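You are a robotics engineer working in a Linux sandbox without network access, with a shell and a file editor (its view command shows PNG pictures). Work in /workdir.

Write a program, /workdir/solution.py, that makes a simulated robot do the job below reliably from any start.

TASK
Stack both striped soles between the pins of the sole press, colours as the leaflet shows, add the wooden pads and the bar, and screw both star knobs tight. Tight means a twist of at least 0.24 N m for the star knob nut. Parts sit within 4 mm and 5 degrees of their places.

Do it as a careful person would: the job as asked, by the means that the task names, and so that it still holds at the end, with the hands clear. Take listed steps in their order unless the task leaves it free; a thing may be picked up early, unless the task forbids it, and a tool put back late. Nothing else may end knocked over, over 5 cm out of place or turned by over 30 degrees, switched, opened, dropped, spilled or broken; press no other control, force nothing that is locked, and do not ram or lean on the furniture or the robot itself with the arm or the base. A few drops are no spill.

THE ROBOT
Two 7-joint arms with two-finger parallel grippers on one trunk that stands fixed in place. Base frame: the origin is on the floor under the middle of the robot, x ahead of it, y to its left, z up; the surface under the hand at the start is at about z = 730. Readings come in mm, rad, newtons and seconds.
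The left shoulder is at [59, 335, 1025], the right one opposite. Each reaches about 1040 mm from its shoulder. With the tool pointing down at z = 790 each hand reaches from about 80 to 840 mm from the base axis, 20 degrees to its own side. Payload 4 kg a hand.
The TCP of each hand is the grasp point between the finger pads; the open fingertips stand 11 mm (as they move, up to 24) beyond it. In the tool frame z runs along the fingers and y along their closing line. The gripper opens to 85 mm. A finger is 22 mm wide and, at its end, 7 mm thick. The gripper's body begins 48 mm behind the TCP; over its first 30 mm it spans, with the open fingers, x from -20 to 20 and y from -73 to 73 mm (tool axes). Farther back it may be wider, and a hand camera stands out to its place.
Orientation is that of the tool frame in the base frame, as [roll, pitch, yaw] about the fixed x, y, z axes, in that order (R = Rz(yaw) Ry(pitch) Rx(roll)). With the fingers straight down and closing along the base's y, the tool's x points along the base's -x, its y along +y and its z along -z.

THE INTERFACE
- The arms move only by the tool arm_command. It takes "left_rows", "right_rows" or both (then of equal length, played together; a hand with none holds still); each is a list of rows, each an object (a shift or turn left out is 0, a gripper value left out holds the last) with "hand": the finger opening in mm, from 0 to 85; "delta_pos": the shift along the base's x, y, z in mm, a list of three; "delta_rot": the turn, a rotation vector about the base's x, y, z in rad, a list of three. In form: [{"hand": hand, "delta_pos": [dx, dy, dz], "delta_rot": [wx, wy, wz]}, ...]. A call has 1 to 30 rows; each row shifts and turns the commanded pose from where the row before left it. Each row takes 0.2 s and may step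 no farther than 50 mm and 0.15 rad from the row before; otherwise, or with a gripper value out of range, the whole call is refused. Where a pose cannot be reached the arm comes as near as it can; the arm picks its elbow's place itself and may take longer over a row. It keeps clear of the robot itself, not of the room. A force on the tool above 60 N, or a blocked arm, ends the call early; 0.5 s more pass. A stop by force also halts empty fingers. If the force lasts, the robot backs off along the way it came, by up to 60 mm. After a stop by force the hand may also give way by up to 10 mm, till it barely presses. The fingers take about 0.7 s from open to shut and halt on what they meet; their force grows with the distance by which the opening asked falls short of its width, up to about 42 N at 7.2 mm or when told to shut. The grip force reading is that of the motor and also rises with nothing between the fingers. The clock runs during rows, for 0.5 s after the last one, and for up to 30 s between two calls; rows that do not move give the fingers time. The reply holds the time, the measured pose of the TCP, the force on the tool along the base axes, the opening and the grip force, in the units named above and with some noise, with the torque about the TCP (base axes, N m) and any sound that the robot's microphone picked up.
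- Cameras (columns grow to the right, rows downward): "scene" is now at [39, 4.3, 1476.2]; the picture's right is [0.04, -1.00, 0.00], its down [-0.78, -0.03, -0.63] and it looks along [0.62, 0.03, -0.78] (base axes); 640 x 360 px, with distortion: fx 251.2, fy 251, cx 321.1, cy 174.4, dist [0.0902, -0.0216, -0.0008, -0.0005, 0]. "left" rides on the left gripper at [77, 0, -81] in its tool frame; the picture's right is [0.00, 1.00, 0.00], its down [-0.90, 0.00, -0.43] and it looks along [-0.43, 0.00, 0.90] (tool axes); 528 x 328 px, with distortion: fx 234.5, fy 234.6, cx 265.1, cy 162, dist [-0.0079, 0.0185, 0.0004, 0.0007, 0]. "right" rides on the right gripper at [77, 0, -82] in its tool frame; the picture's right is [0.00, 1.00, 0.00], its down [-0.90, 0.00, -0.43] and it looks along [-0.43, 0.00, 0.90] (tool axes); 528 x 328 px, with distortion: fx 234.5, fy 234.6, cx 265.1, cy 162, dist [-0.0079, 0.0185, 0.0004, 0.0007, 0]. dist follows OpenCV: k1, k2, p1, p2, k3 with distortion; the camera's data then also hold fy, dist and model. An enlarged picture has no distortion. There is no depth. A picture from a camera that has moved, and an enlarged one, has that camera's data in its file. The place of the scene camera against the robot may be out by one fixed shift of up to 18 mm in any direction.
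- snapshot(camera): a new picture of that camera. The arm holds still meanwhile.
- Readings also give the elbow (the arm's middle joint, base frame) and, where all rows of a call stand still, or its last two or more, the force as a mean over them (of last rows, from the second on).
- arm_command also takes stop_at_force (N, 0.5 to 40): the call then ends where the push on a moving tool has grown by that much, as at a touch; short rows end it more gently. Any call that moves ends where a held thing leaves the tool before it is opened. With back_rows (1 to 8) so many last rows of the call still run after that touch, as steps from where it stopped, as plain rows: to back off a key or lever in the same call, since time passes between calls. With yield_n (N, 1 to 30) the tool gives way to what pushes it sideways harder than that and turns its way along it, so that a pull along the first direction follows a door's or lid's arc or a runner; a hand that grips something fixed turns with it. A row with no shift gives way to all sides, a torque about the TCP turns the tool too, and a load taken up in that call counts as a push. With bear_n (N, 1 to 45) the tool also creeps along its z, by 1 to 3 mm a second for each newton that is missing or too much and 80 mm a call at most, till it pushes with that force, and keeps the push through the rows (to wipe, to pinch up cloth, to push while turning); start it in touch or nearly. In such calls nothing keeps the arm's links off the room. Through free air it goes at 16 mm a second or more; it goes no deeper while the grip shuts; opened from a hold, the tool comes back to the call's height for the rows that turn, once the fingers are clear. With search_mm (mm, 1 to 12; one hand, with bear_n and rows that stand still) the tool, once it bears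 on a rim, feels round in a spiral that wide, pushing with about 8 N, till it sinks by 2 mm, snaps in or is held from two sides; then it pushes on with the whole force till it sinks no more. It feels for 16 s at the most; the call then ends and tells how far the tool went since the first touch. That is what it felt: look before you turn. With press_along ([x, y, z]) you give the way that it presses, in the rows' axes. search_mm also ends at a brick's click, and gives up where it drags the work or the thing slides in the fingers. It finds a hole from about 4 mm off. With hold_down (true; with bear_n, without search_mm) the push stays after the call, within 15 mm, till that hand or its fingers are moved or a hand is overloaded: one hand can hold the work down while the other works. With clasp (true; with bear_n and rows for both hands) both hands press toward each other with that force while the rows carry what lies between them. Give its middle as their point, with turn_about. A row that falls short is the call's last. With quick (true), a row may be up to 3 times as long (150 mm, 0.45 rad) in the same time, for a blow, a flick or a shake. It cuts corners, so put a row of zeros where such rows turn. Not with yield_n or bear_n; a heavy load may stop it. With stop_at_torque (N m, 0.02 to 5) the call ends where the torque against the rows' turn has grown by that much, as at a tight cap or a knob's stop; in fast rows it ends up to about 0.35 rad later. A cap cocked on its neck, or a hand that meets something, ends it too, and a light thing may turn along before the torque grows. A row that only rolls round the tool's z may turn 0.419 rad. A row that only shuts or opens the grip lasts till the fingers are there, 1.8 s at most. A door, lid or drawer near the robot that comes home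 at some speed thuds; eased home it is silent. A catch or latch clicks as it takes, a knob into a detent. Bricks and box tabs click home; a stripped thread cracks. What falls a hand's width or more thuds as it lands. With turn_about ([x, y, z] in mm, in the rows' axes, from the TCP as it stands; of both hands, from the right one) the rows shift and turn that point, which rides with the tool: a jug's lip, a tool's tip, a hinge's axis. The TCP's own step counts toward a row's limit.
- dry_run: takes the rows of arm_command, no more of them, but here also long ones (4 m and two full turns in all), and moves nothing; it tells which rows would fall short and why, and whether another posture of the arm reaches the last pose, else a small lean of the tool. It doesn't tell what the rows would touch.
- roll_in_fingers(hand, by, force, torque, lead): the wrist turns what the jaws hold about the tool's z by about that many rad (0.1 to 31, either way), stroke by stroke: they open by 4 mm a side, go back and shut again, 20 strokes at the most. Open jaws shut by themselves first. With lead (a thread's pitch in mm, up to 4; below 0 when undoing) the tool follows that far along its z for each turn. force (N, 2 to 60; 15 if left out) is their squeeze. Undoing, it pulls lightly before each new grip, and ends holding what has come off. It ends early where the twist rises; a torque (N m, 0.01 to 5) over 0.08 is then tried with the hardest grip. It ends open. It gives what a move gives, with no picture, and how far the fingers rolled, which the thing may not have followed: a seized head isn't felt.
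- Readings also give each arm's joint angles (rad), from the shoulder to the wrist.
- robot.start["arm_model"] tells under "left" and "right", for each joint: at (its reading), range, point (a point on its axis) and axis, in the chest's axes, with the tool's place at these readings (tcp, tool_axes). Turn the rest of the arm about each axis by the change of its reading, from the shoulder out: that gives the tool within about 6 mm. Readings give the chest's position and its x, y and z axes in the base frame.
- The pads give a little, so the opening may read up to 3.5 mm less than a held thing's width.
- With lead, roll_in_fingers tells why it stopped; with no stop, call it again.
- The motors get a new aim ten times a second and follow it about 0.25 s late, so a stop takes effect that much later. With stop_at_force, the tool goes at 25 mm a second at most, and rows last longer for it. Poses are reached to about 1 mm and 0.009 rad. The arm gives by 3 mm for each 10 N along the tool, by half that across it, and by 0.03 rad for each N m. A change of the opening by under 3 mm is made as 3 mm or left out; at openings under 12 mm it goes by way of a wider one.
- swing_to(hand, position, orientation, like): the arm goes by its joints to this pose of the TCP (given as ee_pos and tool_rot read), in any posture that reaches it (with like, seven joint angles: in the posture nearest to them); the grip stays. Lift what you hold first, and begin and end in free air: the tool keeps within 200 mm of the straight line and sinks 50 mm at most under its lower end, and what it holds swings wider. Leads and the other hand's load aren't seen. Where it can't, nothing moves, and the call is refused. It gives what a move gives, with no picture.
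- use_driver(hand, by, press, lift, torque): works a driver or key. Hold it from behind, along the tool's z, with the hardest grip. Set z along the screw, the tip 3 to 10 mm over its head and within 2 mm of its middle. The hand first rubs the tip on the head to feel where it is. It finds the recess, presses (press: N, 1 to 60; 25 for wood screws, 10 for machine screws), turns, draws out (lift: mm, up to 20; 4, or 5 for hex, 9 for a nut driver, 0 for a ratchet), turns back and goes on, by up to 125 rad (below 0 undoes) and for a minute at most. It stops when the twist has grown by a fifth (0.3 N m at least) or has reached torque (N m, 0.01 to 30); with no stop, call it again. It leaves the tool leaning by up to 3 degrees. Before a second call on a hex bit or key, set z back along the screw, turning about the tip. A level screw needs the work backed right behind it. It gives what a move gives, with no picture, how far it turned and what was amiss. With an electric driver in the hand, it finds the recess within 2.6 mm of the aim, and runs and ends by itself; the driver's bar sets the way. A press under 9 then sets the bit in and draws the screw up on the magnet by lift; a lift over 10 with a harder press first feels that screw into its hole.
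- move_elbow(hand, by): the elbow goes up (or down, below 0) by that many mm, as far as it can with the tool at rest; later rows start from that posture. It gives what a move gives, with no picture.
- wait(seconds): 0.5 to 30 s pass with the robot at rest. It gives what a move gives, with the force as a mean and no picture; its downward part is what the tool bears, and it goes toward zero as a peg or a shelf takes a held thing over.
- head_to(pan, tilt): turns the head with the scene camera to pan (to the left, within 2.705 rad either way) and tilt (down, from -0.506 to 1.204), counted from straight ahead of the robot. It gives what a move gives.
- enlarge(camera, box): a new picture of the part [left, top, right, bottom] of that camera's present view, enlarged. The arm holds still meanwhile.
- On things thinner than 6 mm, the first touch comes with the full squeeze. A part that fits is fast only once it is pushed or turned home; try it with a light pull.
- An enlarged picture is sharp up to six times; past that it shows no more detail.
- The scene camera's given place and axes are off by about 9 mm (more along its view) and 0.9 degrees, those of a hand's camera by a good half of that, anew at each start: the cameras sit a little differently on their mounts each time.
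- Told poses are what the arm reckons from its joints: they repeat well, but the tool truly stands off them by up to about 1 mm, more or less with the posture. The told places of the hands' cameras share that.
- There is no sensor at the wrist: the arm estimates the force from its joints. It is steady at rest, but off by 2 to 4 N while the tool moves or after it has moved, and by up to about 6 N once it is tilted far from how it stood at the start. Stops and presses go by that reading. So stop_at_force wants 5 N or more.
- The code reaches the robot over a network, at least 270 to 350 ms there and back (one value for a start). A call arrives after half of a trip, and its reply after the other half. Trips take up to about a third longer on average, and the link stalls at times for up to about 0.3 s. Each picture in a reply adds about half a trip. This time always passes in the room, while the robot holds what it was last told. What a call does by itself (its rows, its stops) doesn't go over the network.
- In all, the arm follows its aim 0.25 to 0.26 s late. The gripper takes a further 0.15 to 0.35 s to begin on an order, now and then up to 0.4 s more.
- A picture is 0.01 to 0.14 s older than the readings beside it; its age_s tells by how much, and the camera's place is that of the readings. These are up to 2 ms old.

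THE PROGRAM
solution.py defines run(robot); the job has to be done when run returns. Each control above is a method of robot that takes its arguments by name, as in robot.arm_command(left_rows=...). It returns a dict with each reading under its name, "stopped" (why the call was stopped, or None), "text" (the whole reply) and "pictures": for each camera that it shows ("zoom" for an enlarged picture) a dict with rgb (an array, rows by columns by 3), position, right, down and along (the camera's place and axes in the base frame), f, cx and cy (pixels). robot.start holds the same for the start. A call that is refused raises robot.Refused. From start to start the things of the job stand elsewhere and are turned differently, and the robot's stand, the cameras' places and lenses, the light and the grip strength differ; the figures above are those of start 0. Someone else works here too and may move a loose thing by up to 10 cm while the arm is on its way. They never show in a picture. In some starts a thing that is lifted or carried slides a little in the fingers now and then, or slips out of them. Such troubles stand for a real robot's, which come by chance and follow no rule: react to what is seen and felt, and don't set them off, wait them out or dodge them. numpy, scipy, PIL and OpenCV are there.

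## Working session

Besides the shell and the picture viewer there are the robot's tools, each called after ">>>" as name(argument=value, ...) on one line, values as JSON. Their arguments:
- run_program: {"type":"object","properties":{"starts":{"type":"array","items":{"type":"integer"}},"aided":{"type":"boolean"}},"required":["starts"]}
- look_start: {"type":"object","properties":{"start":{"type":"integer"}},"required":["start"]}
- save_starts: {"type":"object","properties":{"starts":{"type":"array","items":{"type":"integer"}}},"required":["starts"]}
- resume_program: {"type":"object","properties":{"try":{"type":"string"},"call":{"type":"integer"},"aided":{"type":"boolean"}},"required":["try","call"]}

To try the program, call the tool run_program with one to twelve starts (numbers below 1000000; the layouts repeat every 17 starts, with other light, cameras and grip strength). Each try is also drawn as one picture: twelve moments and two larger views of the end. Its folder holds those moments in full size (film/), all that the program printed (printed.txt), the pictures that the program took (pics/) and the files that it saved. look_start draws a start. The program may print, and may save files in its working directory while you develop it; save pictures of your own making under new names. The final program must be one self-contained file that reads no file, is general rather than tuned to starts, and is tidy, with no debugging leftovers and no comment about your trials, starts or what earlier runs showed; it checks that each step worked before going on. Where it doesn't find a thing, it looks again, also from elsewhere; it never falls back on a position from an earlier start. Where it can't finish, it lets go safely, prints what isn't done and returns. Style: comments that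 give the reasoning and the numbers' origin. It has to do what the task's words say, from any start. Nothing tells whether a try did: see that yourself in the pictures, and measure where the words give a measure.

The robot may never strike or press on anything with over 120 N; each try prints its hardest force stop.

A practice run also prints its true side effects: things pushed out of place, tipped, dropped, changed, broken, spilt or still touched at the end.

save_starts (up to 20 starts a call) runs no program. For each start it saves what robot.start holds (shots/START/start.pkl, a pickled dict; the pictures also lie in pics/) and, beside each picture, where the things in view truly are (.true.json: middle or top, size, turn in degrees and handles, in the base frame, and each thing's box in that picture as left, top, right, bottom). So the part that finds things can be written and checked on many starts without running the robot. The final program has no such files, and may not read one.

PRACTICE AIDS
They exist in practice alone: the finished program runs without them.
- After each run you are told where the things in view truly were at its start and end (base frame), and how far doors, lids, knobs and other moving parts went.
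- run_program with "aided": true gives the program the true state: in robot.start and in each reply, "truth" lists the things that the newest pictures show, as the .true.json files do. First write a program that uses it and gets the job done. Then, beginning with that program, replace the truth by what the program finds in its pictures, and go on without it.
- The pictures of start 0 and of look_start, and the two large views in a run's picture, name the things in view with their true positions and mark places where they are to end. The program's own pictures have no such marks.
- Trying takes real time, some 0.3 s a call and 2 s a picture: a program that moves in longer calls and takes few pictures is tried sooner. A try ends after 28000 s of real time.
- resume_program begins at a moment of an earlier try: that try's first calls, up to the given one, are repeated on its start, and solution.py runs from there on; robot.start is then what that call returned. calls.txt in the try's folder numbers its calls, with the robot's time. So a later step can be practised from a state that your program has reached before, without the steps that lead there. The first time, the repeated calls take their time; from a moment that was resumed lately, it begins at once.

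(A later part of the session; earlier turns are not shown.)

>>> run_program(starts=[101,102,103,104,105,106,107,108,109,110,111,112])

```text
start 101: the program ran to its end; ended at 1416 s after 479 calls; force stops 0; side effects: none; picture: runs/033_start101/film.png
truly, at the start (base frame, mm): black sole layer middle [720.0, 269.0, 745.0], turned 88.0 degrees; orange sole layer middle [543.0, 364.0, 745.0], turned 88.0 degrees; white sole layer middle [716.0, 181.0, 745.0], turned 88.0 degrees; blue sole layer middle [537.0, 188.0, 745.0], turned 88.0 degrees; yellow sole layer middle [723.0, 357.0, 745.0], turned 88.0 degrees; pressure pad middle [540.0, 276.0, 749.0], turned 88.0 degrees; black sole layer middle [558.0, -366.0, 745.0], turned -79.0 degrees; orange sole layer middle [752.0, -419.0, 745.0], turned -79.0 degrees; white sole layer middle [542.0, -280.0, 745.0], turned -79.0 degrees; blue sole layer middle [735.0, -332.0, 745.0], turned -79.0 degrees; yellow sole layer middle [575.0, -453.0, 745.0], turned -79.0 degrees; pressure pad middle [718.0, -246.0, 749.0], turned -79.0 degrees; press bar middle [825.0, -29.0, 737.0], turned -96.0 degrees; star knob nut middle [491.0, -98.0, 740.0], turned -129.0 degrees; star knob nut middle [523.0, 38.0, 740.0], turned -9.0 degrees; slatted rest middle [647.0, -350.0, 736.0], turned -79.0 degrees
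truly, at the end (base frame, mm): black sole layer middle [650.0, 28.0, 745.0], turned 91.0 degrees; orange sole layer middle [649.0, 28.0, 751.0], turned 91.0 degrees; white sole layer middle [649.0, 28.0, 757.0], turned 90.0 degrees; blue sole layer middle [649.0, 27.0, 763.0], turned 90.0 degrees; yellow sole layer middle [649.0, 28.0, 769.0], turned 91.0 degrees; pressure pad middle [649.0, 27.0, 779.0], turned 90.0 degrees; black sole layer middle [649.0, -67.0, 745.0], turned -90.0 degrees; orange sole layer middle [650.0, -67.0, 751.0], turned -91.0 degrees; white sole layer middle [650.0, -67.0, 757.0], turned -90.0 degrees; blue sole layer middle [649.0, -67.0, 763.0], turned -90.0 degrees; yellow sole layer middle [649.0, -67.0, 769.0], turned -90.0 degrees; pressure pad middle [650.0, -67.0, 779.0], turned -90.0 degrees; press bar middle [649.0, -21.0, 793.0], turned -90.0 degrees; star knob nut middle [650.0, 96.0, 810.0], turned 178.0 degrees; star knob nut middle [650.0, -136.0, 810.0], turned 79.0 degrees; header card middle [645.0, -608.0, 805.0], turned 0.0 degrees
The left knob holds a twist of 0.57 N m.
The right knob holds a twist of 0.70 N m.
The left knob holds a twist of 0.75 N m.
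Not done: nothing

start 102: the program ran to its end; ended at 1329 s after 448 calls; force stops 0; side effects: none; picture: runs/033_start102/film.png
truly, at the start (base frame, mm): black sole layer middle [723.0, 334.0, 745.0], turned 84.0 degrees; orange sole layer middle [553.0, 440.0, 745.0], turned 84.0 degrees; white sole layer middle [714.0, 247.0, 745.0], turned 84.0 degrees; blue sole layer middle [535.0, 265.0, 745.0], turned 84.0 degrees; yellow sole layer middle [732.0, 422.0, 745.0], turned 84.0 degrees; pressure pad middle [544.0, 353.0, 749.0], turned 84.0 degrees; black sole layer middle [533.0, -267.0, 745.0], turned -87.0 degrees; orange sole layer middle [718.0, -344.0, 745.0], turned -87.0 degrees; white sole layer middle [527.0, -179.0, 745.0], turned -87.0 degrees; blue sole layer middle [712.0, -256.0, 745.0], turned -87.0 degrees; yellow sole layer middle [538.0, -355.0, 745.0], turned -87.0 degrees; pressure pad middle [707.0, -169.0, 749.0], turned -87.0 degrees; press bar middle [789.0, 20.0, 737.0], turned -90.0 degrees; star knob nut middle [532.0, 108.0, 740.0], turned 135.0 degrees; star knob nut middle [492.0, -22.0, 740.0], turned 129.0 degrees; slatted rest middle [623.0, -262.0, 736.0], turned -87.0 degrees
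truly, at the end (base frame, mm): black sole layer middle [650.0, 78.0, 745.0], turned 91.0 degrees; orange sole layer middle [650.0, 78.0, 751.0], turned 91.0 degrees; white sole layer middle [649.0, 78.0, 757.0], turned 91.0 degrees; blue sole layer middle [650.0, 78.0, 763.0], turned 91.0 degrees; yellow sole layer middle [650.0, 78.0, 769.0], turned 91.0 degrees; pressure pad middle [650.0, 78.0, 779.0], turned 90.0 degrees; black sole layer middle [650.0, -18.0, 745.0], turned -91.0 degrees; orange sole layer middle [650.0, -18.0, 751.0], turned -91.0 degrees; white sole layer middle [650.0, -18.0, 757.0], turned -91.0 degrees; blue sole layer middle [649.0, -18.0, 763.0], turned -91.0 degrees; pressure pad middle [650.0, -17.0, 779.0], turned -90.0 degrees; press bar middle [650.0, 30.0, 793.0], turned -90.0 degrees; star knob nut middle [650.0, -86.0, 810.0], turned -159.0 degrees; star knob nut middle [650.0, 146.0, 810.0], turned 56.0 degrees; header card middle [645.0, -558.0, 805.0], turned 0.0 degrees; one-slot divider middle [645.0, -593.0, 755.0], turned 0.0 degrees
The left knob holds a twist of 0.49 N m.
The right knob holds a twist of 0.65 N m.
The left knob holds a twist of 0.49 N m.
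Not done: nothing

start 103: the program ran to its end; ended at 1382 s after 462 calls; force stops 0; side effects: none; picture: runs/033_start103/film.png
truly, at the start (base frame, mm): black sole layer middle [772.0, 235.0, 745.0], turned 82.0 degrees; orange sole layer middle [605.0, 346.0, 745.0], turned 82.0 degrees; white sole layer middle [760.0, 147.0, 745.0], turned 82.0 degrees; blue sole layer middle [582.0, 172.0, 745.0], turned 82.0 degrees; yellow sole layer middle [784.0, 322.0, 745.0], turned 82.0 degrees; pressure pad middle [594.0, 259.0, 749.0], turned 82.0 degrees; black sole layer middle [546.0, -394.0, 745.0], turned -81.0 degrees; orange sole layer middle [737.0, -455.0, 745.0], turned -81.0 degrees; white sole layer middle [533.0, -307.0, 745.0], turned -81.0 degrees; blue sole layer middle [724.0, -368.0, 745.0], turned -81.0 degrees; yellow sole layer middle [559.0, -481.0, 745.0], turned -81.0 degrees; pressure pad middle [711.0, -281.0, 749.0], turned -81.0 degrees; press bar middle [781.0, -55.0, 737.0], turned -98.0 degrees; star knob nut middle [537.0, -70.0, 740.0], turned 99.0 degrees; star knob nut middle [475.0, -178.0, 740.0], turned 154.0 degrees; slatted rest middle [636.0, -381.0, 736.0], turned -81.0 degrees
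truly, at the end (base frame, mm): black sole layer middle [650.0, -22.0, 745.0], turned 91.0 degrees; orange sole layer middle [650.0, -22.0, 751.0], turned 91.0 degrees; white sole layer middle [650.0, -22.0, 757.0], turned 91.0 degrees; blue sole layer middle [650.0, -23.0, 763.0], turned 91.0 degrees; yellow sole layer middle [650.0, -22.0, 769.0], turned 91.0 degrees; pressure pad middle [650.0, -22.0, 779.0], turned 90.0 degrees; blue sole layer middle [650.0, -117.0, 763.0], turned -91.0 degrees; pressure pad middle [649.0, -118.0, 778.0], turned -90.0 degrees; press bar middle [650.0, -69.0, 793.0], turned -90.0 degrees; star knob nut middle [650.0, -186.0, 810.0], turned 33.0 degrees; star knob nut middle [650.0, 46.0, 810.0], turned 61.0 degrees; header card middle [645.0, -658.0, 805.0], turned 0.0 degrees; slatted rest middle [636.0, -381.0, 736.0], turned -82.0 degrees; one-slot divider middle [645.0, -693.0, 755.0], turned 0.0 degrees; three-slot divider middle [645.0, -731.0, 755.0], turned 0.0 degrees; card stand middle [645.0, -731.0, 741.0], turned -90.0 degrees
The left knob holds a twist of 0.77 N m.
The right knob holds a twist of 0.72 N m.
The left knob holds a twist of 0.62 N m.
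Not done: nothing

start 104: the program ran to its end; ended at 1349 s after 463 calls; force stops 0; side effects: none; picture: runs/033_start104/film.png
truly, at the start (base frame, mm): black sole layer middle [671.0, 278.0, 745.0], turned 89.0 degrees; orange sole layer middle [493.0, 370.0, 745.0], turned 89.0 degrees; white sole layer middle [669.0, 190.0, 745.0], turned 89.0 degrees; blue sole layer middle [489.0, 194.0, 745.0], turned 89.0 degrees; yellow sole layer middle [673.0, 366.0, 745.0], turned 89.0 degrees; pressure pad middle [491.0, 282.0, 749.0], turned 89.0 degrees; black sole layer middle [502.0, -336.0, 745.0], turned -95.0 degrees; orange sole layer middle [673.0, -440.0, 745.0], turned -95.0 degrees; white sole layer middle [510.0, -248.0, 745.0], turned -95.0 degrees; blue sole layer middle [681.0, -352.0, 745.0], turned -95.0 degrees; yellow sole layer middle [494.0, -423.0, 745.0], turned -95.0 degrees; pressure pad middle [689.0, -264.0, 749.0], turned -95.0 degrees; press bar middle [740.0, -6.0, 737.0], turned -99.0 degrees; star knob nut middle [487.0, -148.0, 740.0], turned 59.0 degrees; star knob nut middle [473.0, -13.0, 740.0], turned -129.0 degrees; slatted rest middle [581.0, 280.0, 736.0], turned -91.0 degrees
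truly, at the end (base frame, mm): black sole layer middle [600.0, 28.0, 745.0], turned 90.0 degrees; orange sole layer middle [600.0, 27.0, 751.0], turned 91.0 degrees; white sole layer middle [600.0, 28.0, 757.0], turned 91.0 degrees; blue sole layer middle [600.0, 28.0, 763.0], turned 90.0 degrees; yellow sole layer middle [600.0, 28.0, 769.0], turned 90.0 degrees; pressure pad middle [600.0, 28.0, 779.0], turned 90.0 degrees; white sole layer middle [600.0, -68.0, 757.0], turned -91.0 degrees; blue sole layer middle [599.0, -68.0, 763.0], turned -91.0 degrees; pressure pad middle [600.0, -68.0, 778.0], turned -90.0 degrees; press bar middle [600.0, -20.0, 793.0], turned -91.0 degrees; star knob nut middle [600.0, -136.0, 810.0], turned 154.0 degrees; star knob nut middle [600.0, 96.0, 810.0], turned 115.0 degrees; header card middle [595.0, -608.0, 805.0], turned 0.0 degrees; one-slot divider middle [595.0, -643.0, 755.0], turned 0.0 degrees; slatted rest middle [592.0, -344.0, 736.0], turned -95.0 degrees; three-slot divider middle [595.0, -681.0, 755.0], turned 0.0 degrees
The left knob holds a twist of 0.53 N m.
The right knob holds a twist of 0.48 N m.
The left knob holds a twist of 0.66 N m.
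Not done: nothing

start 105: the program ran to its end; ended at 708 s after 287 calls; force stops 0; side effects: none; picture: runs/033_start105/film.png
truly, at the start (base frame, mm): black sole layer middle [666.0, 221.0, 745.0], turned 84.0 degrees; orange sole layer middle [496.0, 327.0, 745.0], turned 84.0 degrees; white sole layer middle [657.0, 133.0, 745.0], turned 84.0 degrees; blue sole layer middle [478.0, 151.0, 745.0], turned 84.0 degrees; yellow sole layer middle [675.0, 308.0, 745.0], turned 84.0 degrees; pressure pad middle [487.0, 239.0, 749.0], turned 84.0 degrees; black sole layer middle [493.0, -410.0, 745.0], turned -83.0 degrees; orange sole layer middle [682.0, -475.0, 745.0], turned -83.0 degrees; white sole layer middle [482.0, -322.0, 745.0], turned -83.0 degrees; blue sole layer middle [672.0, -388.0, 745.0], turned -83.0 degrees; yellow sole layer middle [504.0, -497.0, 745.0], turned -83.0 degrees; pressure pad middle [661.0, -300.0, 749.0], turned -83.0 degrees; press bar middle [704.0, -69.0, 737.0], turned -94.0 degrees; star knob nut middle [423.0, -32.0, 740.0], turned 17.0 degrees; star knob nut middle [394.0, -151.0, 740.0], turned 153.0 degrees; slatted rest middle [583.0, -399.0, 736.0], turned -83.0 degrees
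truly, at the end (base frame, mm): black sole layer middle [550.0, -22.0, 745.0], turned 91.0 degrees; orange sole layer middle [550.0, -22.0, 751.0], turned 91.0 degrees; white sole layer middle [549.0, -22.0, 757.0], turned 91.0 degrees; blue sole layer middle [550.0, -23.0, 763.0], turned 90.0 degrees; yellow sole layer middle [550.0, -23.0, 769.0], turned 90.0 degrees; pressure pad middle [480.0, 202.0, 749.0], turned -72.0 degrees; black sole layer middle [550.0, -118.0, 745.0], turned -91.0 degrees; orange sole layer middle [550.0, -117.0, 751.0], turned -91.0 degrees; white sole layer middle [550.0, -117.0, 757.0], turned -91.0 degrees; blue sole layer middle [550.0, -117.0, 763.0], turned -91.0 degrees; yellow sole layer middle [550.0, -117.0, 769.0], turned -91.0 degrees; pressure pad middle [661.0, -300.0, 749.0], turned -83.0 degrees; press bar middle [704.0, -69.0, 737.0], turned -94.0 degrees; star knob nut middle [423.0, -32.0, 740.0], turned 17.0 degrees; star knob nut middle [394.0, -151.0, 740.0], turned 153.0 degrees; header card middle [545.0, -658.0, 805.0], turned 0.0 degrees
The left pad: the left arm did not arrive (stopped in row 8 (left hand): the held thing left the tool; the commanded pose is now the measured one).
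Stopped: the left pad is nowhere to be seen.
Not done: left pad, right pad, bar, left knob, right knob

start 106: the program ran to its end; ended at 1325 s after 464 calls; force stops 0; side effects: none; picture: runs/033_start106/film.png
truly, at the start (base frame, mm): black sole layer middle [726.0, 336.0, 745.0], turned 84.0 degrees; orange sole layer middle [557.0, 443.0, 745.0], turned 84.0 degrees; white sole layer middle [716.0, 248.0, 745.0], turned 84.0 degrees; blue sole layer middle [537.0, 269.0, 745.0], turned 84.0 degrees; yellow sole layer middle [736.0, 423.0, 745.0], turned 84.0 degrees; pressure pad middle [547.0, 356.0, 749.0], turned 84.0 degrees; black sole layer middle [543.0, -303.0, 745.0], turned -82.0 degrees; orange sole layer middle [734.0, -364.0, 745.0], turned -82.0 degrees; white sole layer middle [531.0, -216.0, 745.0], turned -82.0 degrees; blue sole layer middle [722.0, -277.0, 745.0], turned -82.0 degrees; yellow sole layer middle [556.0, -390.0, 745.0], turned -82.0 degrees; pressure pad middle [709.0, -190.0, 749.0], turned -82.0 degrees; press bar middle [775.0, 51.0, 737.0], turned -83.0 degrees; star knob nut middle [500.0, 37.0, 740.0], turned 106.0 degrees; star knob nut middle [478.0, -25.0, 740.0], turned 39.0 degrees; slatted rest middle [633.0, -291.0, 736.0], turned -82.0 degrees
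truly, at the end (base frame, mm): black sole layer middle [649.0, 78.0, 745.0], turned 91.0 degrees; orange sole layer middle [650.0, 78.0, 751.0], turned 91.0 degrees; white sole layer middle [650.0, 78.0, 757.0], turned 91.0 degrees; blue sole layer middle [649.0, 78.0, 763.0], turned 91.0 degrees; yellow sole layer middle [650.0, 77.0, 769.0], turned 91.0 degrees; pressure pad middle [650.0, 77.0, 779.0], turned 90.0 degrees; black sole layer middle [650.0, -18.0, 745.0], turned -90.0 degrees; orange sole layer middle [650.0, -18.0, 751.0], turned -90.0 degrees; white sole layer middle [650.0, -18.0, 757.0], turned -91.0 degrees; blue sole layer middle [649.0, -19.0, 763.0], turned -90.0 degrees; yellow sole layer middle [649.0, -18.0, 769.0], turned -90.0 degrees; pressure pad middle [650.0, -17.0, 779.0], turned -90.0 degrees; press bar middle [650.0, 29.0, 793.0], turned -90.0 degrees; star knob nut middle [650.0, 146.0, 810.0], turned 45.0 degrees; star knob nut middle [650.0, -86.0, 810.0], turned 81.0 degrees; header card middle [645.0, -558.0, 805.0], turned 0.0 degrees
The left yellow layer: the left arm did not arrive (stopped in row 6 (left hand): the held thing left the tool; the commanded pose is now the measured one).
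The left knob holds a twist of 0.53 N m.
The right knob holds a twist of 0.51 N m.
The left knob holds a twist of 0.57 N m.
Not done: nothing

start 107: the program ran to its end; ended at 1355 s after 468 calls; force stops 0; side effects: none; picture: runs/033_start107/film.png
truly, at the start (base frame, mm): black sole layer middle [755.0, 349.0, 745.0], turned 85.0 degrees; orange sole layer middle [583.0, 452.0, 745.0], turned 85.0 degrees; white sole layer middle [747.0, 261.0, 745.0], turned 85.0 degrees; blue sole layer middle [568.0, 276.0, 745.0], turned 85.0 degrees; yellow sole layer middle [762.0, 437.0, 745.0], turned 85.0 degrees; pressure pad middle [575.0, 364.0, 749.0], turned 85.0 degrees; black sole layer middle [576.0, -282.0, 745.0], turned -80.0 degrees; orange sole layer middle [769.0, -338.0, 745.0], turned -80.0 degrees; white sole layer middle [561.0, -196.0, 745.0], turned -80.0 degrees; blue sole layer middle [754.0, -251.0, 745.0], turned -80.0 degrees; yellow sole layer middle [591.0, -369.0, 745.0], turned -80.0 degrees; pressure pad middle [736.0, -143.0, 749.0], turned 100.0 degrees; press bar middle [794.0, 51.0, 737.0], turned -83.0 degrees; star knob nut middle [532.0, -59.0, 740.0], turned 135.0 degrees; star knob nut middle [487.0, 98.0, 740.0], turned -101.0 degrees; slatted rest middle [665.0, -267.0, 736.0], turned -80.0 degrees
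truly, at the end (base frame, mm): black sole layer middle [650.0, 78.0, 745.0], turned 91.0 degrees; orange sole layer middle [650.0, 78.0, 751.0], turned 91.0 degrees; white sole layer middle [650.0, 77.0, 757.0], turned 90.0 degrees; blue sole layer middle [650.0, 77.0, 763.0], turned 91.0 degrees; yellow sole layer middle [649.0, 78.0, 769.0], turned 91.0 degrees; pressure pad middle [650.0, 78.0, 779.0], turned 90.0 degrees; black sole layer middle [650.0, -18.0, 745.0], turned -91.0 degrees; orange sole layer middle [650.0, -17.0, 751.0], turned -91.0 degrees; white sole layer middle [650.0, -18.0, 757.0], turned -91.0 degrees; blue sole layer middle [650.0, -17.0, 763.0], turned -90.0 degrees; pressure pad middle [651.0, -18.0, 778.0], turned -90.0 degrees; press bar middle [650.0, 30.0, 793.0], turned -90.0 degrees; star knob nut middle [650.0, -86.0, 810.0], turned -118.0 degrees; star knob nut middle [650.0, 146.0, 810.0], turned 174.0 degrees; header card middle [645.0, -558.0, 805.0], turned 0.0 degrees; one-slot divider middle [645.0, -593.0, 755.0], turned 0.0 degrees
The left knob holds a twist of 0.55 N m.
The right knob holds a twist of 0.52 N m.
The left knob holds a twist of 0.55 N m.
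Not done: nothing

start 108: the program ran to its end; ended at 1317 s after 461 calls; force stops 0; side effects: none; picture: runs/033_start108/film.png
truly, at the start (base frame, mm): black sole layer middle [672.0, 359.0, 745.0], turned 91.0 degrees; orange sole layer middle [491.0, 445.0, 745.0], turned 91.0 degrees; white sole layer middle [673.0, 271.0, 745.0], turned 91.0 degrees; blue sole layer middle [493.0, 269.0, 745.0], turned 91.0 degrees; yellow sole layer middle [671.0, 447.0, 745.0], turned 91.0 degrees; pressure pad middle [492.0, 357.0, 749.0], turned 91.0 degrees; black sole layer middle [575.0, -291.0, 745.0], turned -81.0 degrees; orange sole layer middle [766.0, -351.0, 745.0], turned -81.0 degrees; white sole layer middle [562.0, -204.0, 745.0], turned -81.0 degrees; blue sole layer middle [753.0, -264.0, 745.0], turned -81.0 degrees; yellow sole layer middle [588.0, -378.0, 745.0], turned -81.0 degrees; pressure pad middle [740.0, -177.0, 749.0], turned -81.0 degrees; press bar middle [758.0, 47.0, 737.0], turned -86.0 degrees; star knob nut middle [469.0, 116.0, 740.0], turned 111.0 degrees; star knob nut middle [482.0, 6.0, 740.0], turned -178.0 degrees; slatted rest middle [583.0, 358.0, 736.0], turned -89.0 degrees
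truly, at the end (base frame, mm): black sole layer middle [600.0, 77.0, 745.0], turned 91.0 degrees; orange sole layer middle [600.0, 78.0, 751.0], turned 90.0 degrees; white sole layer middle [599.0, 78.0, 757.0], turned 91.0 degrees; blue sole layer middle [600.0, 77.0, 763.0], turned 91.0 degrees; yellow sole layer middle [600.0, 77.0, 769.0], turned 91.0 degrees; pressure pad middle [600.0, 77.0, 779.0], turned 90.0 degrees; orange sole layer middle [599.0, -17.0, 751.0], turned -90.0 degrees; white sole layer middle [599.0, -18.0, 757.0], turned -91.0 degrees; blue sole layer middle [600.0, -17.0, 763.0], turned -91.0 degrees; pressure pad middle [599.0, -17.0, 778.0], turned -90.0 degrees; press bar middle [601.0, 30.0, 793.0], turned -90.0 degrees; star knob nut middle [600.0, 146.0, 810.0], turned 43.0 degrees; star knob nut middle [600.0, -86.0, 810.0], turned -85.0 degrees; header card middle [595.0, -558.0, 805.0], turned 0.0 degrees; one-slot divider middle [595.0, -593.0, 755.0], turned 0.0 degrees; three-slot divider middle [595.0, -631.0, 755.0], turned 0.0 degrees
The left knob holds a twist of 0.69 N m.
The right knob holds a twist of 0.77 N m.
The left knob holds a twist of 0.74 N m.
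Not done: nothing

start 109: the program ran to its end; ended at 1335 s after 473 calls; force stops 0; side effects: none; picture: runs/033_start109/film.png
truly, at the start (base frame, mm): black sole layer middle [633.0, 175.0, 745.0], turned 88.0 degrees; orange sole layer middle [456.0, 269.0, 745.0], turned 88.0 degrees; white sole layer middle [629.0, 87.0, 745.0], turned 88.0 degrees; blue sole layer middle [450.0, 93.0, 745.0], turned 88.0 degrees; yellow sole layer middle [636.0, 263.0, 745.0], turned 88.0 degrees; pressure pad middle [453.0, 181.0, 749.0], turned 88.0 degrees; black sole layer middle [441.0, -429.0, 745.0], turned -90.0 degrees; orange sole layer middle [620.0, -518.0, 745.0], turned -90.0 degrees; white sole layer middle [441.0, -341.0, 745.0], turned -90.0 degrees; blue sole layer middle [621.0, -430.0, 745.0], turned -90.0 degrees; yellow sole layer middle [440.0, -517.0, 745.0], turned -90.0 degrees; pressure pad middle [621.0, -342.0, 749.0], turned -90.0 degrees; press bar middle [683.0, -113.0, 737.0], turned -92.0 degrees; star knob nut middle [368.0, -224.0, 740.0], turned -84.0 degrees; star knob nut middle [436.0, -134.0, 740.0], turned 39.0 degrees; slatted rest middle [543.0, 178.0, 736.0], turned -92.0 degrees
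truly, at the end (base frame, mm): black sole layer middle [549.0, -72.0, 745.0], turned 90.0 degrees; orange sole layer middle [549.0, -72.0, 751.0], turned 91.0 degrees; white sole layer middle [550.0, -72.0, 757.0], turned 90.0 degrees; blue sole layer middle [550.0, -72.0, 763.0], turned 90.0 degrees; yellow sole layer middle [550.0, -72.0, 769.0], turned 91.0 degrees; pressure pad middle [550.0, -73.0, 779.0], turned 90.0 degrees; black sole layer middle [550.0, -167.0, 745.0], turned -91.0 degrees; orange sole layer middle [550.0, -167.0, 751.0], turned -91.0 degrees; white sole layer middle [549.0, -167.0, 757.0], turned -90.0 degrees; blue sole layer middle [550.0, -168.0, 763.0], turned -91.0 degrees; yellow sole layer middle [550.0, -167.0, 769.0], turned -90.0 degrees; pressure pad middle [550.0, -167.0, 778.0], turned -90.0 degrees; press bar middle [550.0, -120.0, 793.0], turned -90.0 degrees; star knob nut middle [550.0, -4.0, 810.0], turned 173.0 degrees; star knob nut middle [550.0, -236.0, 810.0], turned 180.0 degrees; slatted rest middle [531.0, -430.0, 736.0], turned -90.0 degrees
The left knob holds a twist of 0.45 N m.
The right knob holds a twist of 0.52 N m.
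The left knob holds a twist of 0.44 N m.
Not done: nothing

start 110: the program ran to its end; ended at 1367 s after 469 calls; force stops 0; side effects: none; picture: runs/033_start110/film.png
truly, at the start (base frame, mm): black sole layer middle [703.0, 415.0, 745.0], turned 87.0 degrees; orange sole layer middle [527.0, 511.0, 745.0], turned 87.0 degrees; white sole layer middle [699.0, 327.0, 745.0], turned 87.0 degrees; blue sole layer middle [519.0, 335.0, 745.0], turned 87.0 degrees; yellow sole layer middle [707.0, 502.0, 745.0], turned 87.0 degrees; pressure pad middle [523.0, 423.0, 749.0], turned 87.0 degrees; black sole layer middle [464.0, -236.0, 745.0], turned -95.0 degrees; orange sole layer middle [636.0, -341.0, 745.0], turned -95.0 degrees; white sole layer middle [473.0, -149.0, 745.0], turned -95.0 degrees; blue sole layer middle [644.0, -253.0, 745.0], turned -95.0 degrees; yellow sole layer middle [456.0, -324.0, 745.0], turned -95.0 degrees; pressure pad middle [652.0, -165.0, 749.0], turned -95.0 degrees; press bar middle [691.0, 86.0, 737.0], turned -100.0 degrees; star knob nut middle [375.0, -36.0, 740.0], turned -53.0 degrees; star knob nut middle [392.0, 102.0, 740.0], turned -7.0 degrees; slatted rest middle [554.0, -245.0, 736.0], turned -95.0 degrees
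truly, at the end (base frame, mm): black sole layer middle [549.0, 128.0, 745.0], turned 90.0 degrees; orange sole layer middle [550.0, 128.0, 751.0], turned 91.0 degrees; white sole layer middle [549.0, 128.0, 757.0], turned 90.0 degrees; blue sole layer middle [550.0, 128.0, 763.0], turned 90.0 degrees; yellow sole layer middle [550.0, 128.0, 769.0], turned 91.0 degrees; pressure pad middle [550.0, 128.0, 779.0], turned 90.0 degrees; white sole layer middle [550.0, 32.0, 757.0], turned -91.0 degrees; blue sole layer middle [549.0, 32.0, 763.0], turned -90.0 degrees; pressure pad middle [550.0, 32.0, 778.0], turned -90.0 degrees; press bar middle [549.0, 80.0, 793.0], turned -90.0 degrees; star knob nut middle [550.0, -36.0, 810.0], turned -9.0 degrees; star knob nut middle [550.0, 196.0, 810.0], turned -116.0 degrees; header card middle [545.0, -508.0, 805.0], turned 0.0 degrees; one-slot divider middle [545.0, -543.0, 755.0], turned 0.0 degrees; three-slot divider middle [545.0, -581.0, 755.0], turned 0.0 degrees; one-slot divider middle [545.0, -619.0, 755.0], turned 0.0 degrees
The left knob holds a twist of 0.86 N m.
The right knob holds a twist of 0.85 N m.
The left knob holds a twist of 0.98 N m.
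Not done: nothing

start 111: the program ran to its end; ended at 1341 s after 467 calls; force stops 0; side effects: none; picture: runs/033_start111/film.png
truly, at the start (base frame, mm): black sole layer middle [696.0, 195.0, 745.0], turned 85.0 degrees; orange sole layer middle [525.0, 299.0, 745.0], turned 85.0 degrees; white sole layer middle [688.0, 107.0, 745.0], turned 85.0 degrees; blue sole layer middle [509.0, 124.0, 745.0], turned 85.0 degrees; yellow sole layer middle [704.0, 282.0, 745.0], turned 85.0 degrees; pressure pad middle [517.0, 211.0, 749.0], turned 85.0 degrees; black sole layer middle [518.0, -439.0, 745.0], turned -79.0 degrees; orange sole layer middle [712.0, -492.0, 745.0], turned -79.0 degrees; white sole layer middle [502.0, -353.0, 745.0], turned -79.0 degrees; blue sole layer middle [695.0, -405.0, 745.0], turned -79.0 degrees; yellow sole layer middle [535.0, -525.0, 745.0], turned -79.0 degrees; pressure pad middle [679.0, -319.0, 749.0], turned -79.0 degrees; press bar middle [718.0, -98.0, 737.0], turned -94.0 degrees; star knob nut middle [470.0, -152.0, 740.0], turned 98.0 degrees; star knob nut middle [455.0, -39.0, 740.0], turned 55.0 degrees; slatted rest middle [607.0, 203.0, 736.0], turned -95.0 degrees
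truly, at the end (base frame, mm): black sole layer middle [600.0, -72.0, 745.0], turned 90.0 degrees; orange sole layer middle [600.0, -72.0, 751.0], turned 90.0 degrees; white sole layer middle [600.0, -72.0, 757.0], turned 90.0 degrees; blue sole layer middle [599.0, -72.0, 763.0], turned 91.0 degrees; yellow sole layer middle [600.0, -72.0, 769.0], turned 90.0 degrees; pressure pad middle [600.0, -72.0, 779.0], turned 90.0 degrees; black sole layer middle [600.0, -168.0, 745.0], turned -90.0 degrees; orange sole layer middle [600.0, -168.0, 751.0], turned -91.0 degrees; white sole layer middle [599.0, -168.0, 757.0], turned -91.0 degrees; blue sole layer middle [600.0, -168.0, 763.0], turned -91.0 degrees; yellow sole layer middle [600.0, -168.0, 768.0], turned -91.0 degrees; pressure pad middle [600.0, -167.0, 778.0], turned -90.0 degrees; press bar middle [600.0, -120.0, 793.0], turned -90.0 degrees; star knob nut middle [600.0, -4.0, 810.0], turned 38.0 degrees; star knob nut middle [600.0, -236.0, 810.0], turned 75.0 degrees; slatted rest middle [607.0, -423.0, 736.0], turned -79.0 degrees
The left knob holds a twist of 0.80 N m.
The right knob holds a twist of 0.51 N m.
The left knob holds a twist of 0.73 N m.
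Not done: nothing

start 112: the program ran to its end; ended at 1383 s after 464 calls; force stops 0; side effects: none; picture: runs/033_start112/film.png
truly, at the start (base frame, mm): black sole layer middle [728.0, 305.0, 745.0], turned 87.0 degrees; orange sole layer middle [553.0, 404.0, 745.0], turned 87.0 degrees; white sole layer middle [723.0, 217.0, 745.0], turned 87.0 degrees; blue sole layer middle [543.0, 228.0, 745.0], turned 87.0 degrees; yellow sole layer middle [733.0, 393.0, 745.0], turned 87.0 degrees; pressure pad middle [548.0, 316.0, 749.0], turned 87.0 degrees; black sole layer middle [561.0, -352.0, 745.0], turned -77.0 degrees; orange sole layer middle [756.0, -396.0, 745.0], turned -77.0 degrees; white sole layer middle [541.0, -266.0, 745.0], turned -77.0 degrees; blue sole layer middle [736.0, -311.0, 745.0], turned -77.0 degrees; yellow sole layer middle [581.0, -437.0, 745.0], turned -77.0 degrees; pressure pad middle [716.0, -225.0, 749.0], turned -77.0 degrees; press bar middle [796.0, -10.0, 737.0], turned -91.0 degrees; star knob nut middle [469.0, 33.0, 740.0], turned -165.0 degrees; star knob nut middle [484.0, -45.0, 740.0], turned 69.0 degrees; slatted rest middle [638.0, 311.0, 736.0], turned -93.0 degrees
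truly, at the end (base frame, mm): black sole layer middle [650.0, 27.0, 745.0], turned 91.0 degrees; orange sole layer middle [650.0, 27.0, 751.0], turned 91.0 degrees; white sole layer middle [651.0, 27.0, 757.0], turned 91.0 degrees; blue sole layer middle [650.0, 27.0, 763.0], turned 91.0 degrees; yellow sole layer middle [650.0, 28.0, 769.0], turned 91.0 degrees; pressure pad middle [650.0, 28.0, 779.0], turned 90.0 degrees; orange sole layer middle [650.0, -68.0, 751.0], turned -90.0 degrees; white sole layer middle [650.0, -68.0, 757.0], turned -90.0 degrees; blue sole layer middle [650.0, -68.0, 763.0], turned -90.0 degrees; pressure pad middle [651.0, -68.0, 779.0], turned -90.0 degrees; press bar middle [651.0, -20.0, 793.0], turned -90.0 degrees; star knob nut middle [650.0, 96.0, 810.0], turned 103.0 degrees; star knob nut middle [650.0, -136.0, 810.0], turned 151.0 degrees; header card middle [645.0, -608.0, 805.0], turned 0.0 degrees; one-slot divider middle [645.0, -643.0, 755.0], turned 0.0 degrees; three-slot divider middle [645.0, -681.0, 755.0], turned 0.0 degrees
The left knob holds a twist of 0.68 N m.
The right knob holds a twist of 0.69 N m.
The left knob holds a twist of 0.68 N m.
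Not done: nothing
```

```bash
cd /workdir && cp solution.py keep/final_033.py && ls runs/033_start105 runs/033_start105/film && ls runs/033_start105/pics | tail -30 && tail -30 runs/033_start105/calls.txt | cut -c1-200
```

```text
runs/033_start105:
calls.txt
film
film.png
pics
printed.txt
solution.py

runs/033_start105/film:
00_0s.png
01_26s.png
02_51s.png
03_92s.png
04_131s.png
05_169s.png
06_210s.png
07_263s.png
08_332s.png
09_459s.png
10_574s.png
11_708s.png
290_zoom.json
290_zoom.png
300_zoom.json
300_zoom.png
302_zoom.json
302_zoom.png
303_zoom.json
303_zoom.png
304_zoom.json
304_zoom.png
307_zoom.json
307_zoom.png
309_zoom.json
309_zoom.png
312_zoom.json
312_zoom.png
315_zoom.json
315_zoom.png
318_zoom.json
318_zoom.png
320_zoom.json
320_zoom.png
324_zoom.json
324_zoom.png
326_zoom.json
326_zoom.png
329_zoom.json
329_zoom.png
332_zoom.json
332_zoom.png
258 551.1 s enlarge
259 564.5 s arm_command
260 564.9 s enlarge
261 566.8 s enlarge
262 568.6 s enlarge
263 573.7 s arm_command
264 574.1 s enlarge
265 585.0 s arm_command
266 585.4 s enlarge
267 598.1 s arm_command
268 601.5 s arm_command
269 601.9 s enlarge
270 614.1 s arm_command
271 614.5 s enlarge
272 627.9 s arm_command
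273 630.7 s arm_command
274 631.1 s enlarge
275 642.1 s arm_command
276 642.4 s enlarge
277 654.5 s arm_command
278 656.9 s arm_command
279 657.3 s enlarge
280 668.8 s arm_command
281 669.3 s enlarge
282 681.1 s arm_command
283 683.0 s arm_command
284 683.4 s enlarge
285 695.0 s arm_command
286 695.4 s enlarge
287 707.4 s arm_command
```

View /workdir/runs/033_start105/film.png

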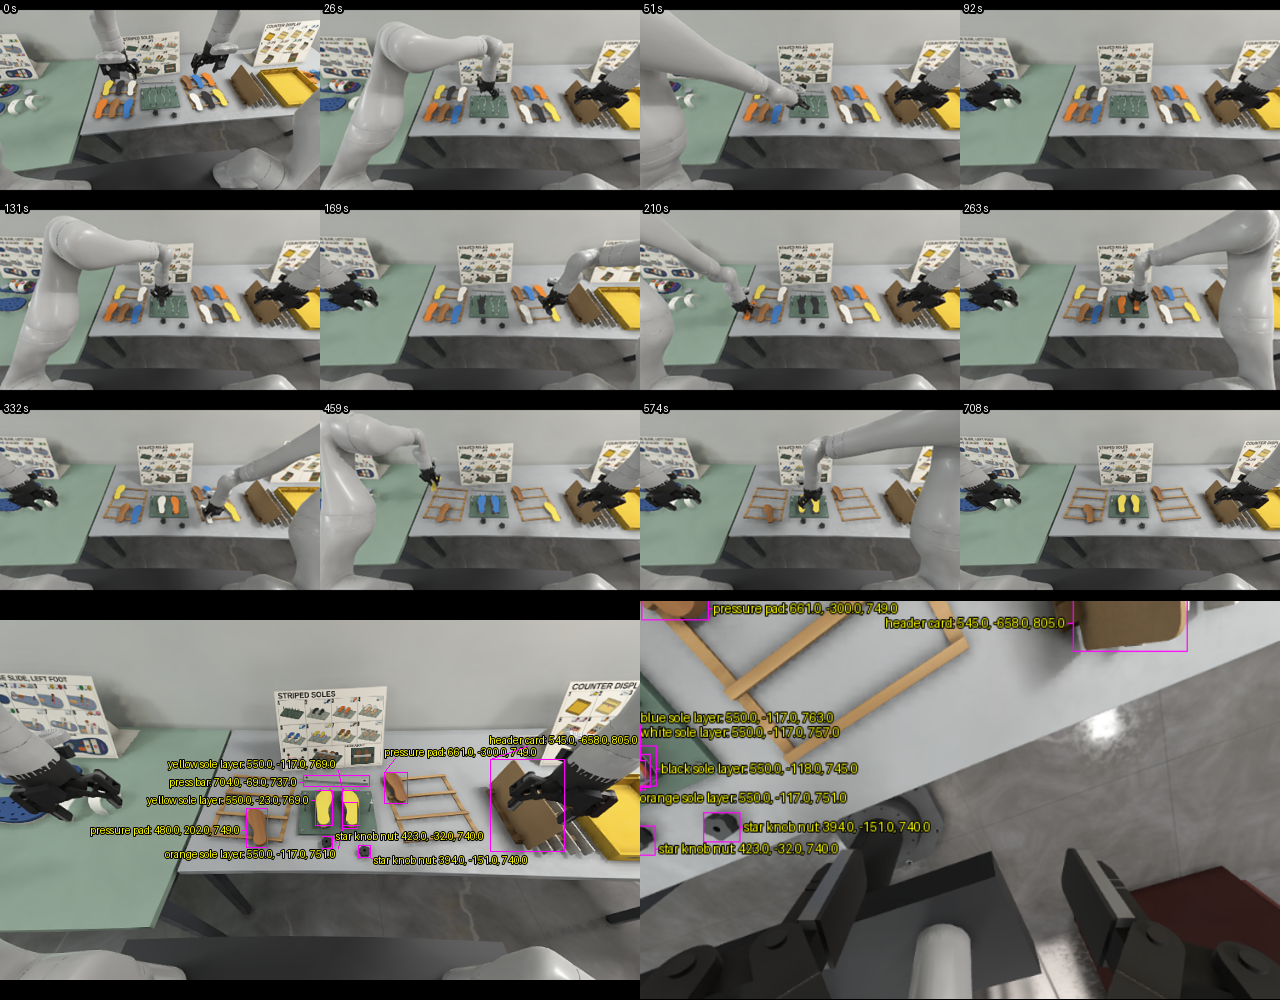

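```bash
cd /workdir && for f in $(grep -l "left the tool" runs/*/printed.txt); do echo "## $f"; grep -B2 -A6 "STOP.*left the tool" $f | cut -c1-210 | grep -vE "^ *$|free|GRIP" | head -8; done 2>/dev/null | head -90
```

```text
## runs/012_start0/printed.txt
  [37 t101] look left black layer sup 0.90 n3 [723.6 334.2 748.4] [0.0, -0.0, -6.14] err [0.6 0.2 0.4] true yaw 84.0 tilt 180  | seat [ 73.4 256.4   0.2]
  [39 t104] look left black layer sup 0.98 n3 [723.7 334.2 746.8] [-0.88, 1.02, -6.38] err [ 0.6  0.1 -1.2] true yaw 84.0 tilt 180  | seat [ 73.5 256.4  -1.4]
   STOP call 42 arm_command stopped in row 7 (left hand): the held thing left the tool; the commanded pose is now the measured one
left black layer: the fingers do not hold it (gap 34 mm)
  [47 t118] look left black layer sup 0.88 n3 [724.1 334.5 748.4] [0.0, -0.0, -5.93] err [0.1 0.5 0.4] true yaw 84.0 tilt 180  | seat [ 73.9 256.6   0.2]
  [49 t120] look left black layer sup 0.98 n3 [724.1 334.2 746.8] [-0.95, 0.96, -6.22] err [ 0.1  0.1 -1.2] true yaw 84.0 tilt 180  | seat [ 73.9 256.3  -1.5]
  [55 t132] hand left black layer sup 0.97 n2 [649.7  77.8 839.7] [0.43, 2.63, -1.0] err [ 0.5 -0.2  0.7] true yaw 89.0 tilt 177 | hold [-26.3   3.6  18.2] [-0.61, -2.53, 4.39] gap 35.1 | seat [-0.2 -0.2 91.4]
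--
## runs/015_start12/printed.txt
  [61 t150] look right black layer sup 0.88 n3 [ 526.9 -449.6  748.8] [-0.0, -0.01, -0.9]   | seat [ -72.7 -281.8   -0.2]
   STOP call 64 arm_command stopped in row 3 (right hand): the held thing left the tool; the commanded pose is now the measured one
The right black layer: it does not come along.
  [69 t163] look right black layer sup 0.90 n3 [ 526.9 -450.6  748.8] [-0.0, -0.0, -1.0]   | seat [ -72.7 -282.7   -0.2]
  [71 t165] look right black layer sup 0.86 n3 [ 527.  -450.4  748.8] [-0.0, -0.01, -0.97]   | seat [ -72.6 -282.5   -0.2]
--
  [122 t277] look right black layer sup 0.87 n3 [ 528.  -440.3  748.8] [-0.0, -0.0, -1.2]   | seat [ -71.5 -272.5   -0.2]
   STOP call 125 arm_command stopped in row 3 (right hand): the held thing left the tool; the commanded pose is now the measured one
## runs/015_start14/printed.txt
  [108 t244] look right black layer sup 0.97 n3 [ 539.4 -326.9  749.4] [-0.0, -0.01, -11.68] err [0.4 0.1 1.4] true yaw -102.0 tilt 0  | seat [  -9.9 -259.6   -0. ]
   STOP call 110 arm_command stopped in row 1 (right hand): the held thing left the tool; the commanded pose is now the measured one
The right black layer: the fingers do not hold it.
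  [115 t256] look right black layer sup 0.93 n3 [ 541.8 -323.4  749.4] [-0.0, -0.0, -12.63] err [-0.2  0.6  1.4] true yaw -103.0 tilt 0  | seat [  -7.5 -256.1   -0. ]
  [117 t259] look right black layer sup 0.97 n3 [ 541.8 -323.8  749.4] [-0.0, -0.01, -12.71] err [-0.2  0.2  1.4] true yaw -103.0 tilt 0  | seat [  -7.6 -256.4   -0. ]
## runs/015_start5/printed.txt
  [76 t180] hand right black layer sup 0.67 n32 [649.1 -16.1 753.8] [-2.51, -3.61, 0.37] err [-0.7  1.8  5.8] true yaw -91.0 tilt 0 | hold [-23.5  -5.2  16.9] [2.56, 5.13, -4.89] gap 33.6 | seat [-0.4  0.7  4.2
The right black layer: it does not go down.
   STOP call 77 arm_command stopped in row 6 (right hand): the held thing left the tool; the commanded pose is now the measured one
OVERLOOK [82] right black layer [649.1 -17.7 769.3] sup 0.84 n4 [651.4 -17.2 749.4] [-0.62, 1.15, -1.85] err [1.4 0.7 1.4] true yaw -91.0 tilt 0 cpu 0.6
  [84 t194] look right black layer sup 0.72 n15 [648.9 -16.6 746.8] [-1.12, 0.36, -1.45] err [-1.1  1.4 -1.2] true yaw -91.0 tilt 0  | seat [-0.6  0.2 -2.8]
== left orange layer at call 84 t 194
## runs/018_start12/printed.txt
  [40 t98] look left black layer sup 0.89 n3 [701.4 179.  748.4] [0.0, -0.01, -2.33] err [-0.6 -1.   0.4] true yaw 88.0 tilt 180  | seat [103.  251.6   0.2]
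   STOP call 44 arm_command stopped in row 1 (left hand): the held thing left the tool; the commanded pose is now the measured one
The left black layer: the left arm did not arrive (stopped in row 1 (left hand): the held thing left the tool; the commanded pose is now the measured one).
OVERLOOK [49] left black layer [701.  179.2 764.5] sup 0.88 n4 [702.3 179.9 748.2] [0.79, -0.79, -0.29] err [-0.7 -0.1  0.2] true yaw 90.0 tilt 180 cpu 0.4
  [51 t117] look left black layer sup 0.84 n3 [702.5 179.6 748.4] [0.0, -0.0, -0.4] err [-0.5 -0.4  0.4] true yaw 90.0 tilt 180  | seat [104.1 252.3   0.2]
  [53 t119] look left black layer sup 0.91 n3 [702.4 179.4 748.4] [0.0, -0.01, -0.37] err [-0.6 -0.6  0.4] true yaw 90.0 tilt 180  | seat [104.  252.1   0.2]
   STOP call 56 arm_command stopped in row 7 (left hand): the held thing left the tool; the commanded pose is now the measured one
The left black layer: it does not come along.
## runs/018_start14/printed.txt
  [238 t478] look right yellow layer sup 1.00 n3 [ 520.4 -414.3  749.3] [-0.0, -0.01, -10.7] err [-0.6 -0.3  1.3] true yaw -101.0 tilt 0  | seat [ -28.4 -347.   -23.9]
   STOP call 243 arm_command stopped in row 12 (right hand): the held thing left the tool; the commanded pose is now the measured one
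   EXTRA call 243 {'heard': 'thud'}
The right yellow layer: the right arm did not arrive (stopped in row 12 (right hand): the held thing left the tool; the commanded pose is now the measured one).
OVERLOOK [247] right yellow layer [ 540.8 -148.5  841.2] sup 1.00 n4 [ 539.1 -200.6  749.9] [0.65, -1.06, -4.26] err [-0.8  0.4  1.9] true yaw -95.0 tilt 0 cpu 0.4
  [249 t500] look right yellow layer sup 1.00 n3 [ 539.4 -200.9  749.3] [0.0, -0.01, -4.63] err [-0.6  0.1  1.3] true yaw -95.0 tilt 0  | seat [  -9.7 -133.6  -24. ]
## runs/019_start12/printed.txt
  [40 t96] look left orange layer sup 1.00 n3 [525.3 273.9 748.4] [0.0, -0.01, -2.32] err [-0.7 -1.1  0.4] true yaw 88.0 tilt 180  | seat [-72.9 346.9  -6. ]
   STOP call 43 arm_command stopped in row 2 (left hand): the held thing left the tool; the commanded pose is now the measured one
TRIAL left orange layer -22.5 1.5 0 35 FAIL it does not come along [[612.0, 184.0]]
  [48 t108] look left orange layer sup 1.00 n3 [526.5 273.  748.4] [0.0, -0.01, -1.86] err [-0.5 -1.   0.4] true yaw 88.0 tilt 180  | seat [-71.7 345.9  -6. ]
  [50 t110] look left orange layer sup 1.00 n3 [526.7 272.6 748.4] [0.0, -0.01, -1.85] err [-0.3 -1.4  0.4] true yaw 88.0 tilt 180  | seat [-71.5 345.6  -6. ]
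  [56 t121] hand left orange layer sup 0.99 n2 [527.5 211.  842.3] [1.86, -0.4, -2.44] err [-0.5 -0.9  0.3] true yaw 88.0 tilt 180 | hold [-24.4   4.9  15.7] [-2.02, 0.45, 4.44] gap 34.4 f 6.0 | seat [-70.9 283
--
  [82 t173] look left orange layer sup 1.00 n3 [526.6 273.2 748.4] [0.0, -0.01, -1.74] err [-0.4 -0.8  0.4] true yaw 88.0 tilt 180  | seat [-71.7 346.1  -6. ]
## runs/020_start12/printed.txt
  [60 t124] look left orange layer sup 1.00 n3 [525.8 272.4 748.4] [0.0, -0.01, -1.83] err [-0.2 -0.6  0.4] true yaw 88.0 tilt 180  | seat [-72.5 345.3  -6. ]
   STOP call 65 arm_command stopped in row 7 (left hand): the held thing left the tool; the commanded pose is now the measured one
TRIAL 69 -24 1.5 35 down 0.0 g52.2 f0.0 F[1, 0, 0] | grip g35.9 f4.1 F[1, 0, 1] | [526.0, 272.0, 745.0] tilt 180 | rest g35.9 f3.9 F[1, 0, 2] | lift g34.8 f0.0 F[1, 0, 0] STOP | rest g34.8 f0.0 F[1, 0, 0] | [52
Stopped: the left arm did not arrive (out of reach).
Not done: left black layer, right black layer, left orange layer, right orange layer, left white layer, right white layer, left blue layer, right blue layer, left yellow layer, right yellow layer, left pad, rig
FINAL [('black', [702.0, 180.0, 745.0], 88.0, 180), ('orange', [526.0, 272.0, 745.0], 88.0, 180), ('white', [698.0, 92.0, 745.0], 88.0, 180), ('blue', [518.0, 99.0, 745.0], 88.0, 180), ('yellow', [705.0, 268.0,
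## runs/021_start12/printed.txt
  [38 t94] look left orange layer sup 1.00 n3 [525.5 274.5 748.4] [0.0, -0.01, -2.3] err [-0.5 -0.5  0.4] true yaw 88.0 tilt 180  | seat [-72.8 347.4  -6. ]
   STOP call 40 arm_command stopped in row 1 (left hand): the held thing left the tool; the commanded pose is now the measured one
   STOP call 42 arm_command stopped in row 2 (left hand): the held thing left the tool; the commanded pose is now the measured one
TRIAL 47 -24 1.5 35 down 0.0 g52.5 f0.1 F[0, 0, -1] | grip g36.3 f3.3 F[0, 0, 0] STOP | [526.0, 275.0, 745.0] tilt 180 | rest g36.6 f4.7 F[0, 0, 0] STOP | lift g35.1 f4.9 F[0, 0, 0] | rest g35.1 f5.0 F[0, 0, 0]
  [49 t111] look left orange layer sup 1.00 n3 [525.5 273.6 748.4] [0.0, -0.01, -1.98] err [-0.5 -0.4  0.4] true yaw 88.0 tilt 180  | seat [-72.8 346.5  -6. ]
TRIAL 58 -24 1.5 35 down 0.0 g52.2 f0.0 F[0, 0, 0] | grip g35.9 f4.1 F[0, 0, 2] | [526.0, 273.0, 745.0] tilt 180 | rest g35.9 f4.4 F[0, 0, 2] | lift g35.9 f3.5 F[0, 1, 0] | rest g35.9 f3.4 F[0, 1, 0] | [526.0, 
  [60 t126] look left orange layer sup 1.00 n3 [525.3 272.6 748.4] [0.0, -0.01, -1.62] err [-0.7 -0.4  0.4] true yaw 88.0 tilt 180  | seat [-72.9 345.5  -6. ]
--
## runs/022_start16/printed.txt
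  [358 t686] look bar sup 1.00 n3 [826.2 -28.2 744.6] [-0.0, 0.0, -5.23] err [-0.8 -0.2  0.6] true yaw -95.0 tilt 0  | seat [176.5  -7.8 -56. ]
      reach [821.1 -54.2 760.4] [20.86, -35.5, 84.05] aside -0.0 room 5.2
   STOP call 362 arm_command stopped in row 5 (right hand): the held thing left the tool; the commanded pose is now the measured one
The bar: the right arm did not arrive (stopped in row 5 (right hand): the held thing left the tool; the commanded pose is now the measured one).
OVERLOOK [366] bar [825.5 -28.3 826.3] sup 1.00 n4 [830.5 -29.7 743.5] [0.38, 2.21, -4.09] err [-0.7  0.4 -0.5] true yaw -94.0 tilt 0 cpu 0.5
  [368 t707] look bar sup 1.00 n3 [830.3 -30.1 744.6] [-0.0, 0.0, -4.04] err [-0.7 -0.1  0.6] true yaw -94.0 tilt 0  | seat [180.6  -9.8 -55.9]
  [370 t710] look bar FAILED sup 0.23 n1 [823.6 -36.7 744.4] [3.04, -0.09, -5.13] err [  6.6 -74.3   0.4] true yaw -94.0 tilt 0  | seat [174.  -16.4 -56.2]
## runs/024_start16/printed.txt
  [291 t568] look bar sup 0.99 n3 [825.5 -28.9 744.9] [-0.0, 0.0, -6.15] err [0.5 0.1 0.9] true yaw -96.0 tilt 0  | seat [175.8  -8.7 -56. ]
      reach [820.  -54.9 760.7] [20.54, -35.6, 83.17] aside 0.0 room 5.2
   STOP call 295 arm_command stopped in row 6 (right hand): the held thing left the tool; the commanded pose is now the measured one
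The bar: the right arm did not arrive (stopped in row 6 (right hand): the held thing left the tool; the commanded pose is now the measured one).
OVERLOOK [299] bar [824.7 -27.9 829.8] sup 0.98 n4 [827.9 -30.  744.3] [0.03, -7.86, -6.04] err [ 0.8 -0.1  0.3] true yaw -96.0 tilt 0 cpu 0.5
  [301 t589] look bar sup 0.99 n3 [827.2 -30.1 744.9] [-0.0, 0.0, -6.05] err [-0.8 -0.1  0.9] true yaw -96.0 tilt 0  | seat [177.5 -10.  -56. ]
## runs/024_start4/printed.txt
  [215 t439] look left yellow layer sup 1.00 n3 [736.  421.6 748. ] [0.0, -0.0, -6.43] err [ 0.  -1.4 -0. ] true yaw 84.0 tilt 180  | seat [ 86.5 345.4 -24. ]
      reach [713.4 427.5 764.5] [0.0, -0.0, -2.64] aside 0.0 room 5.9
```

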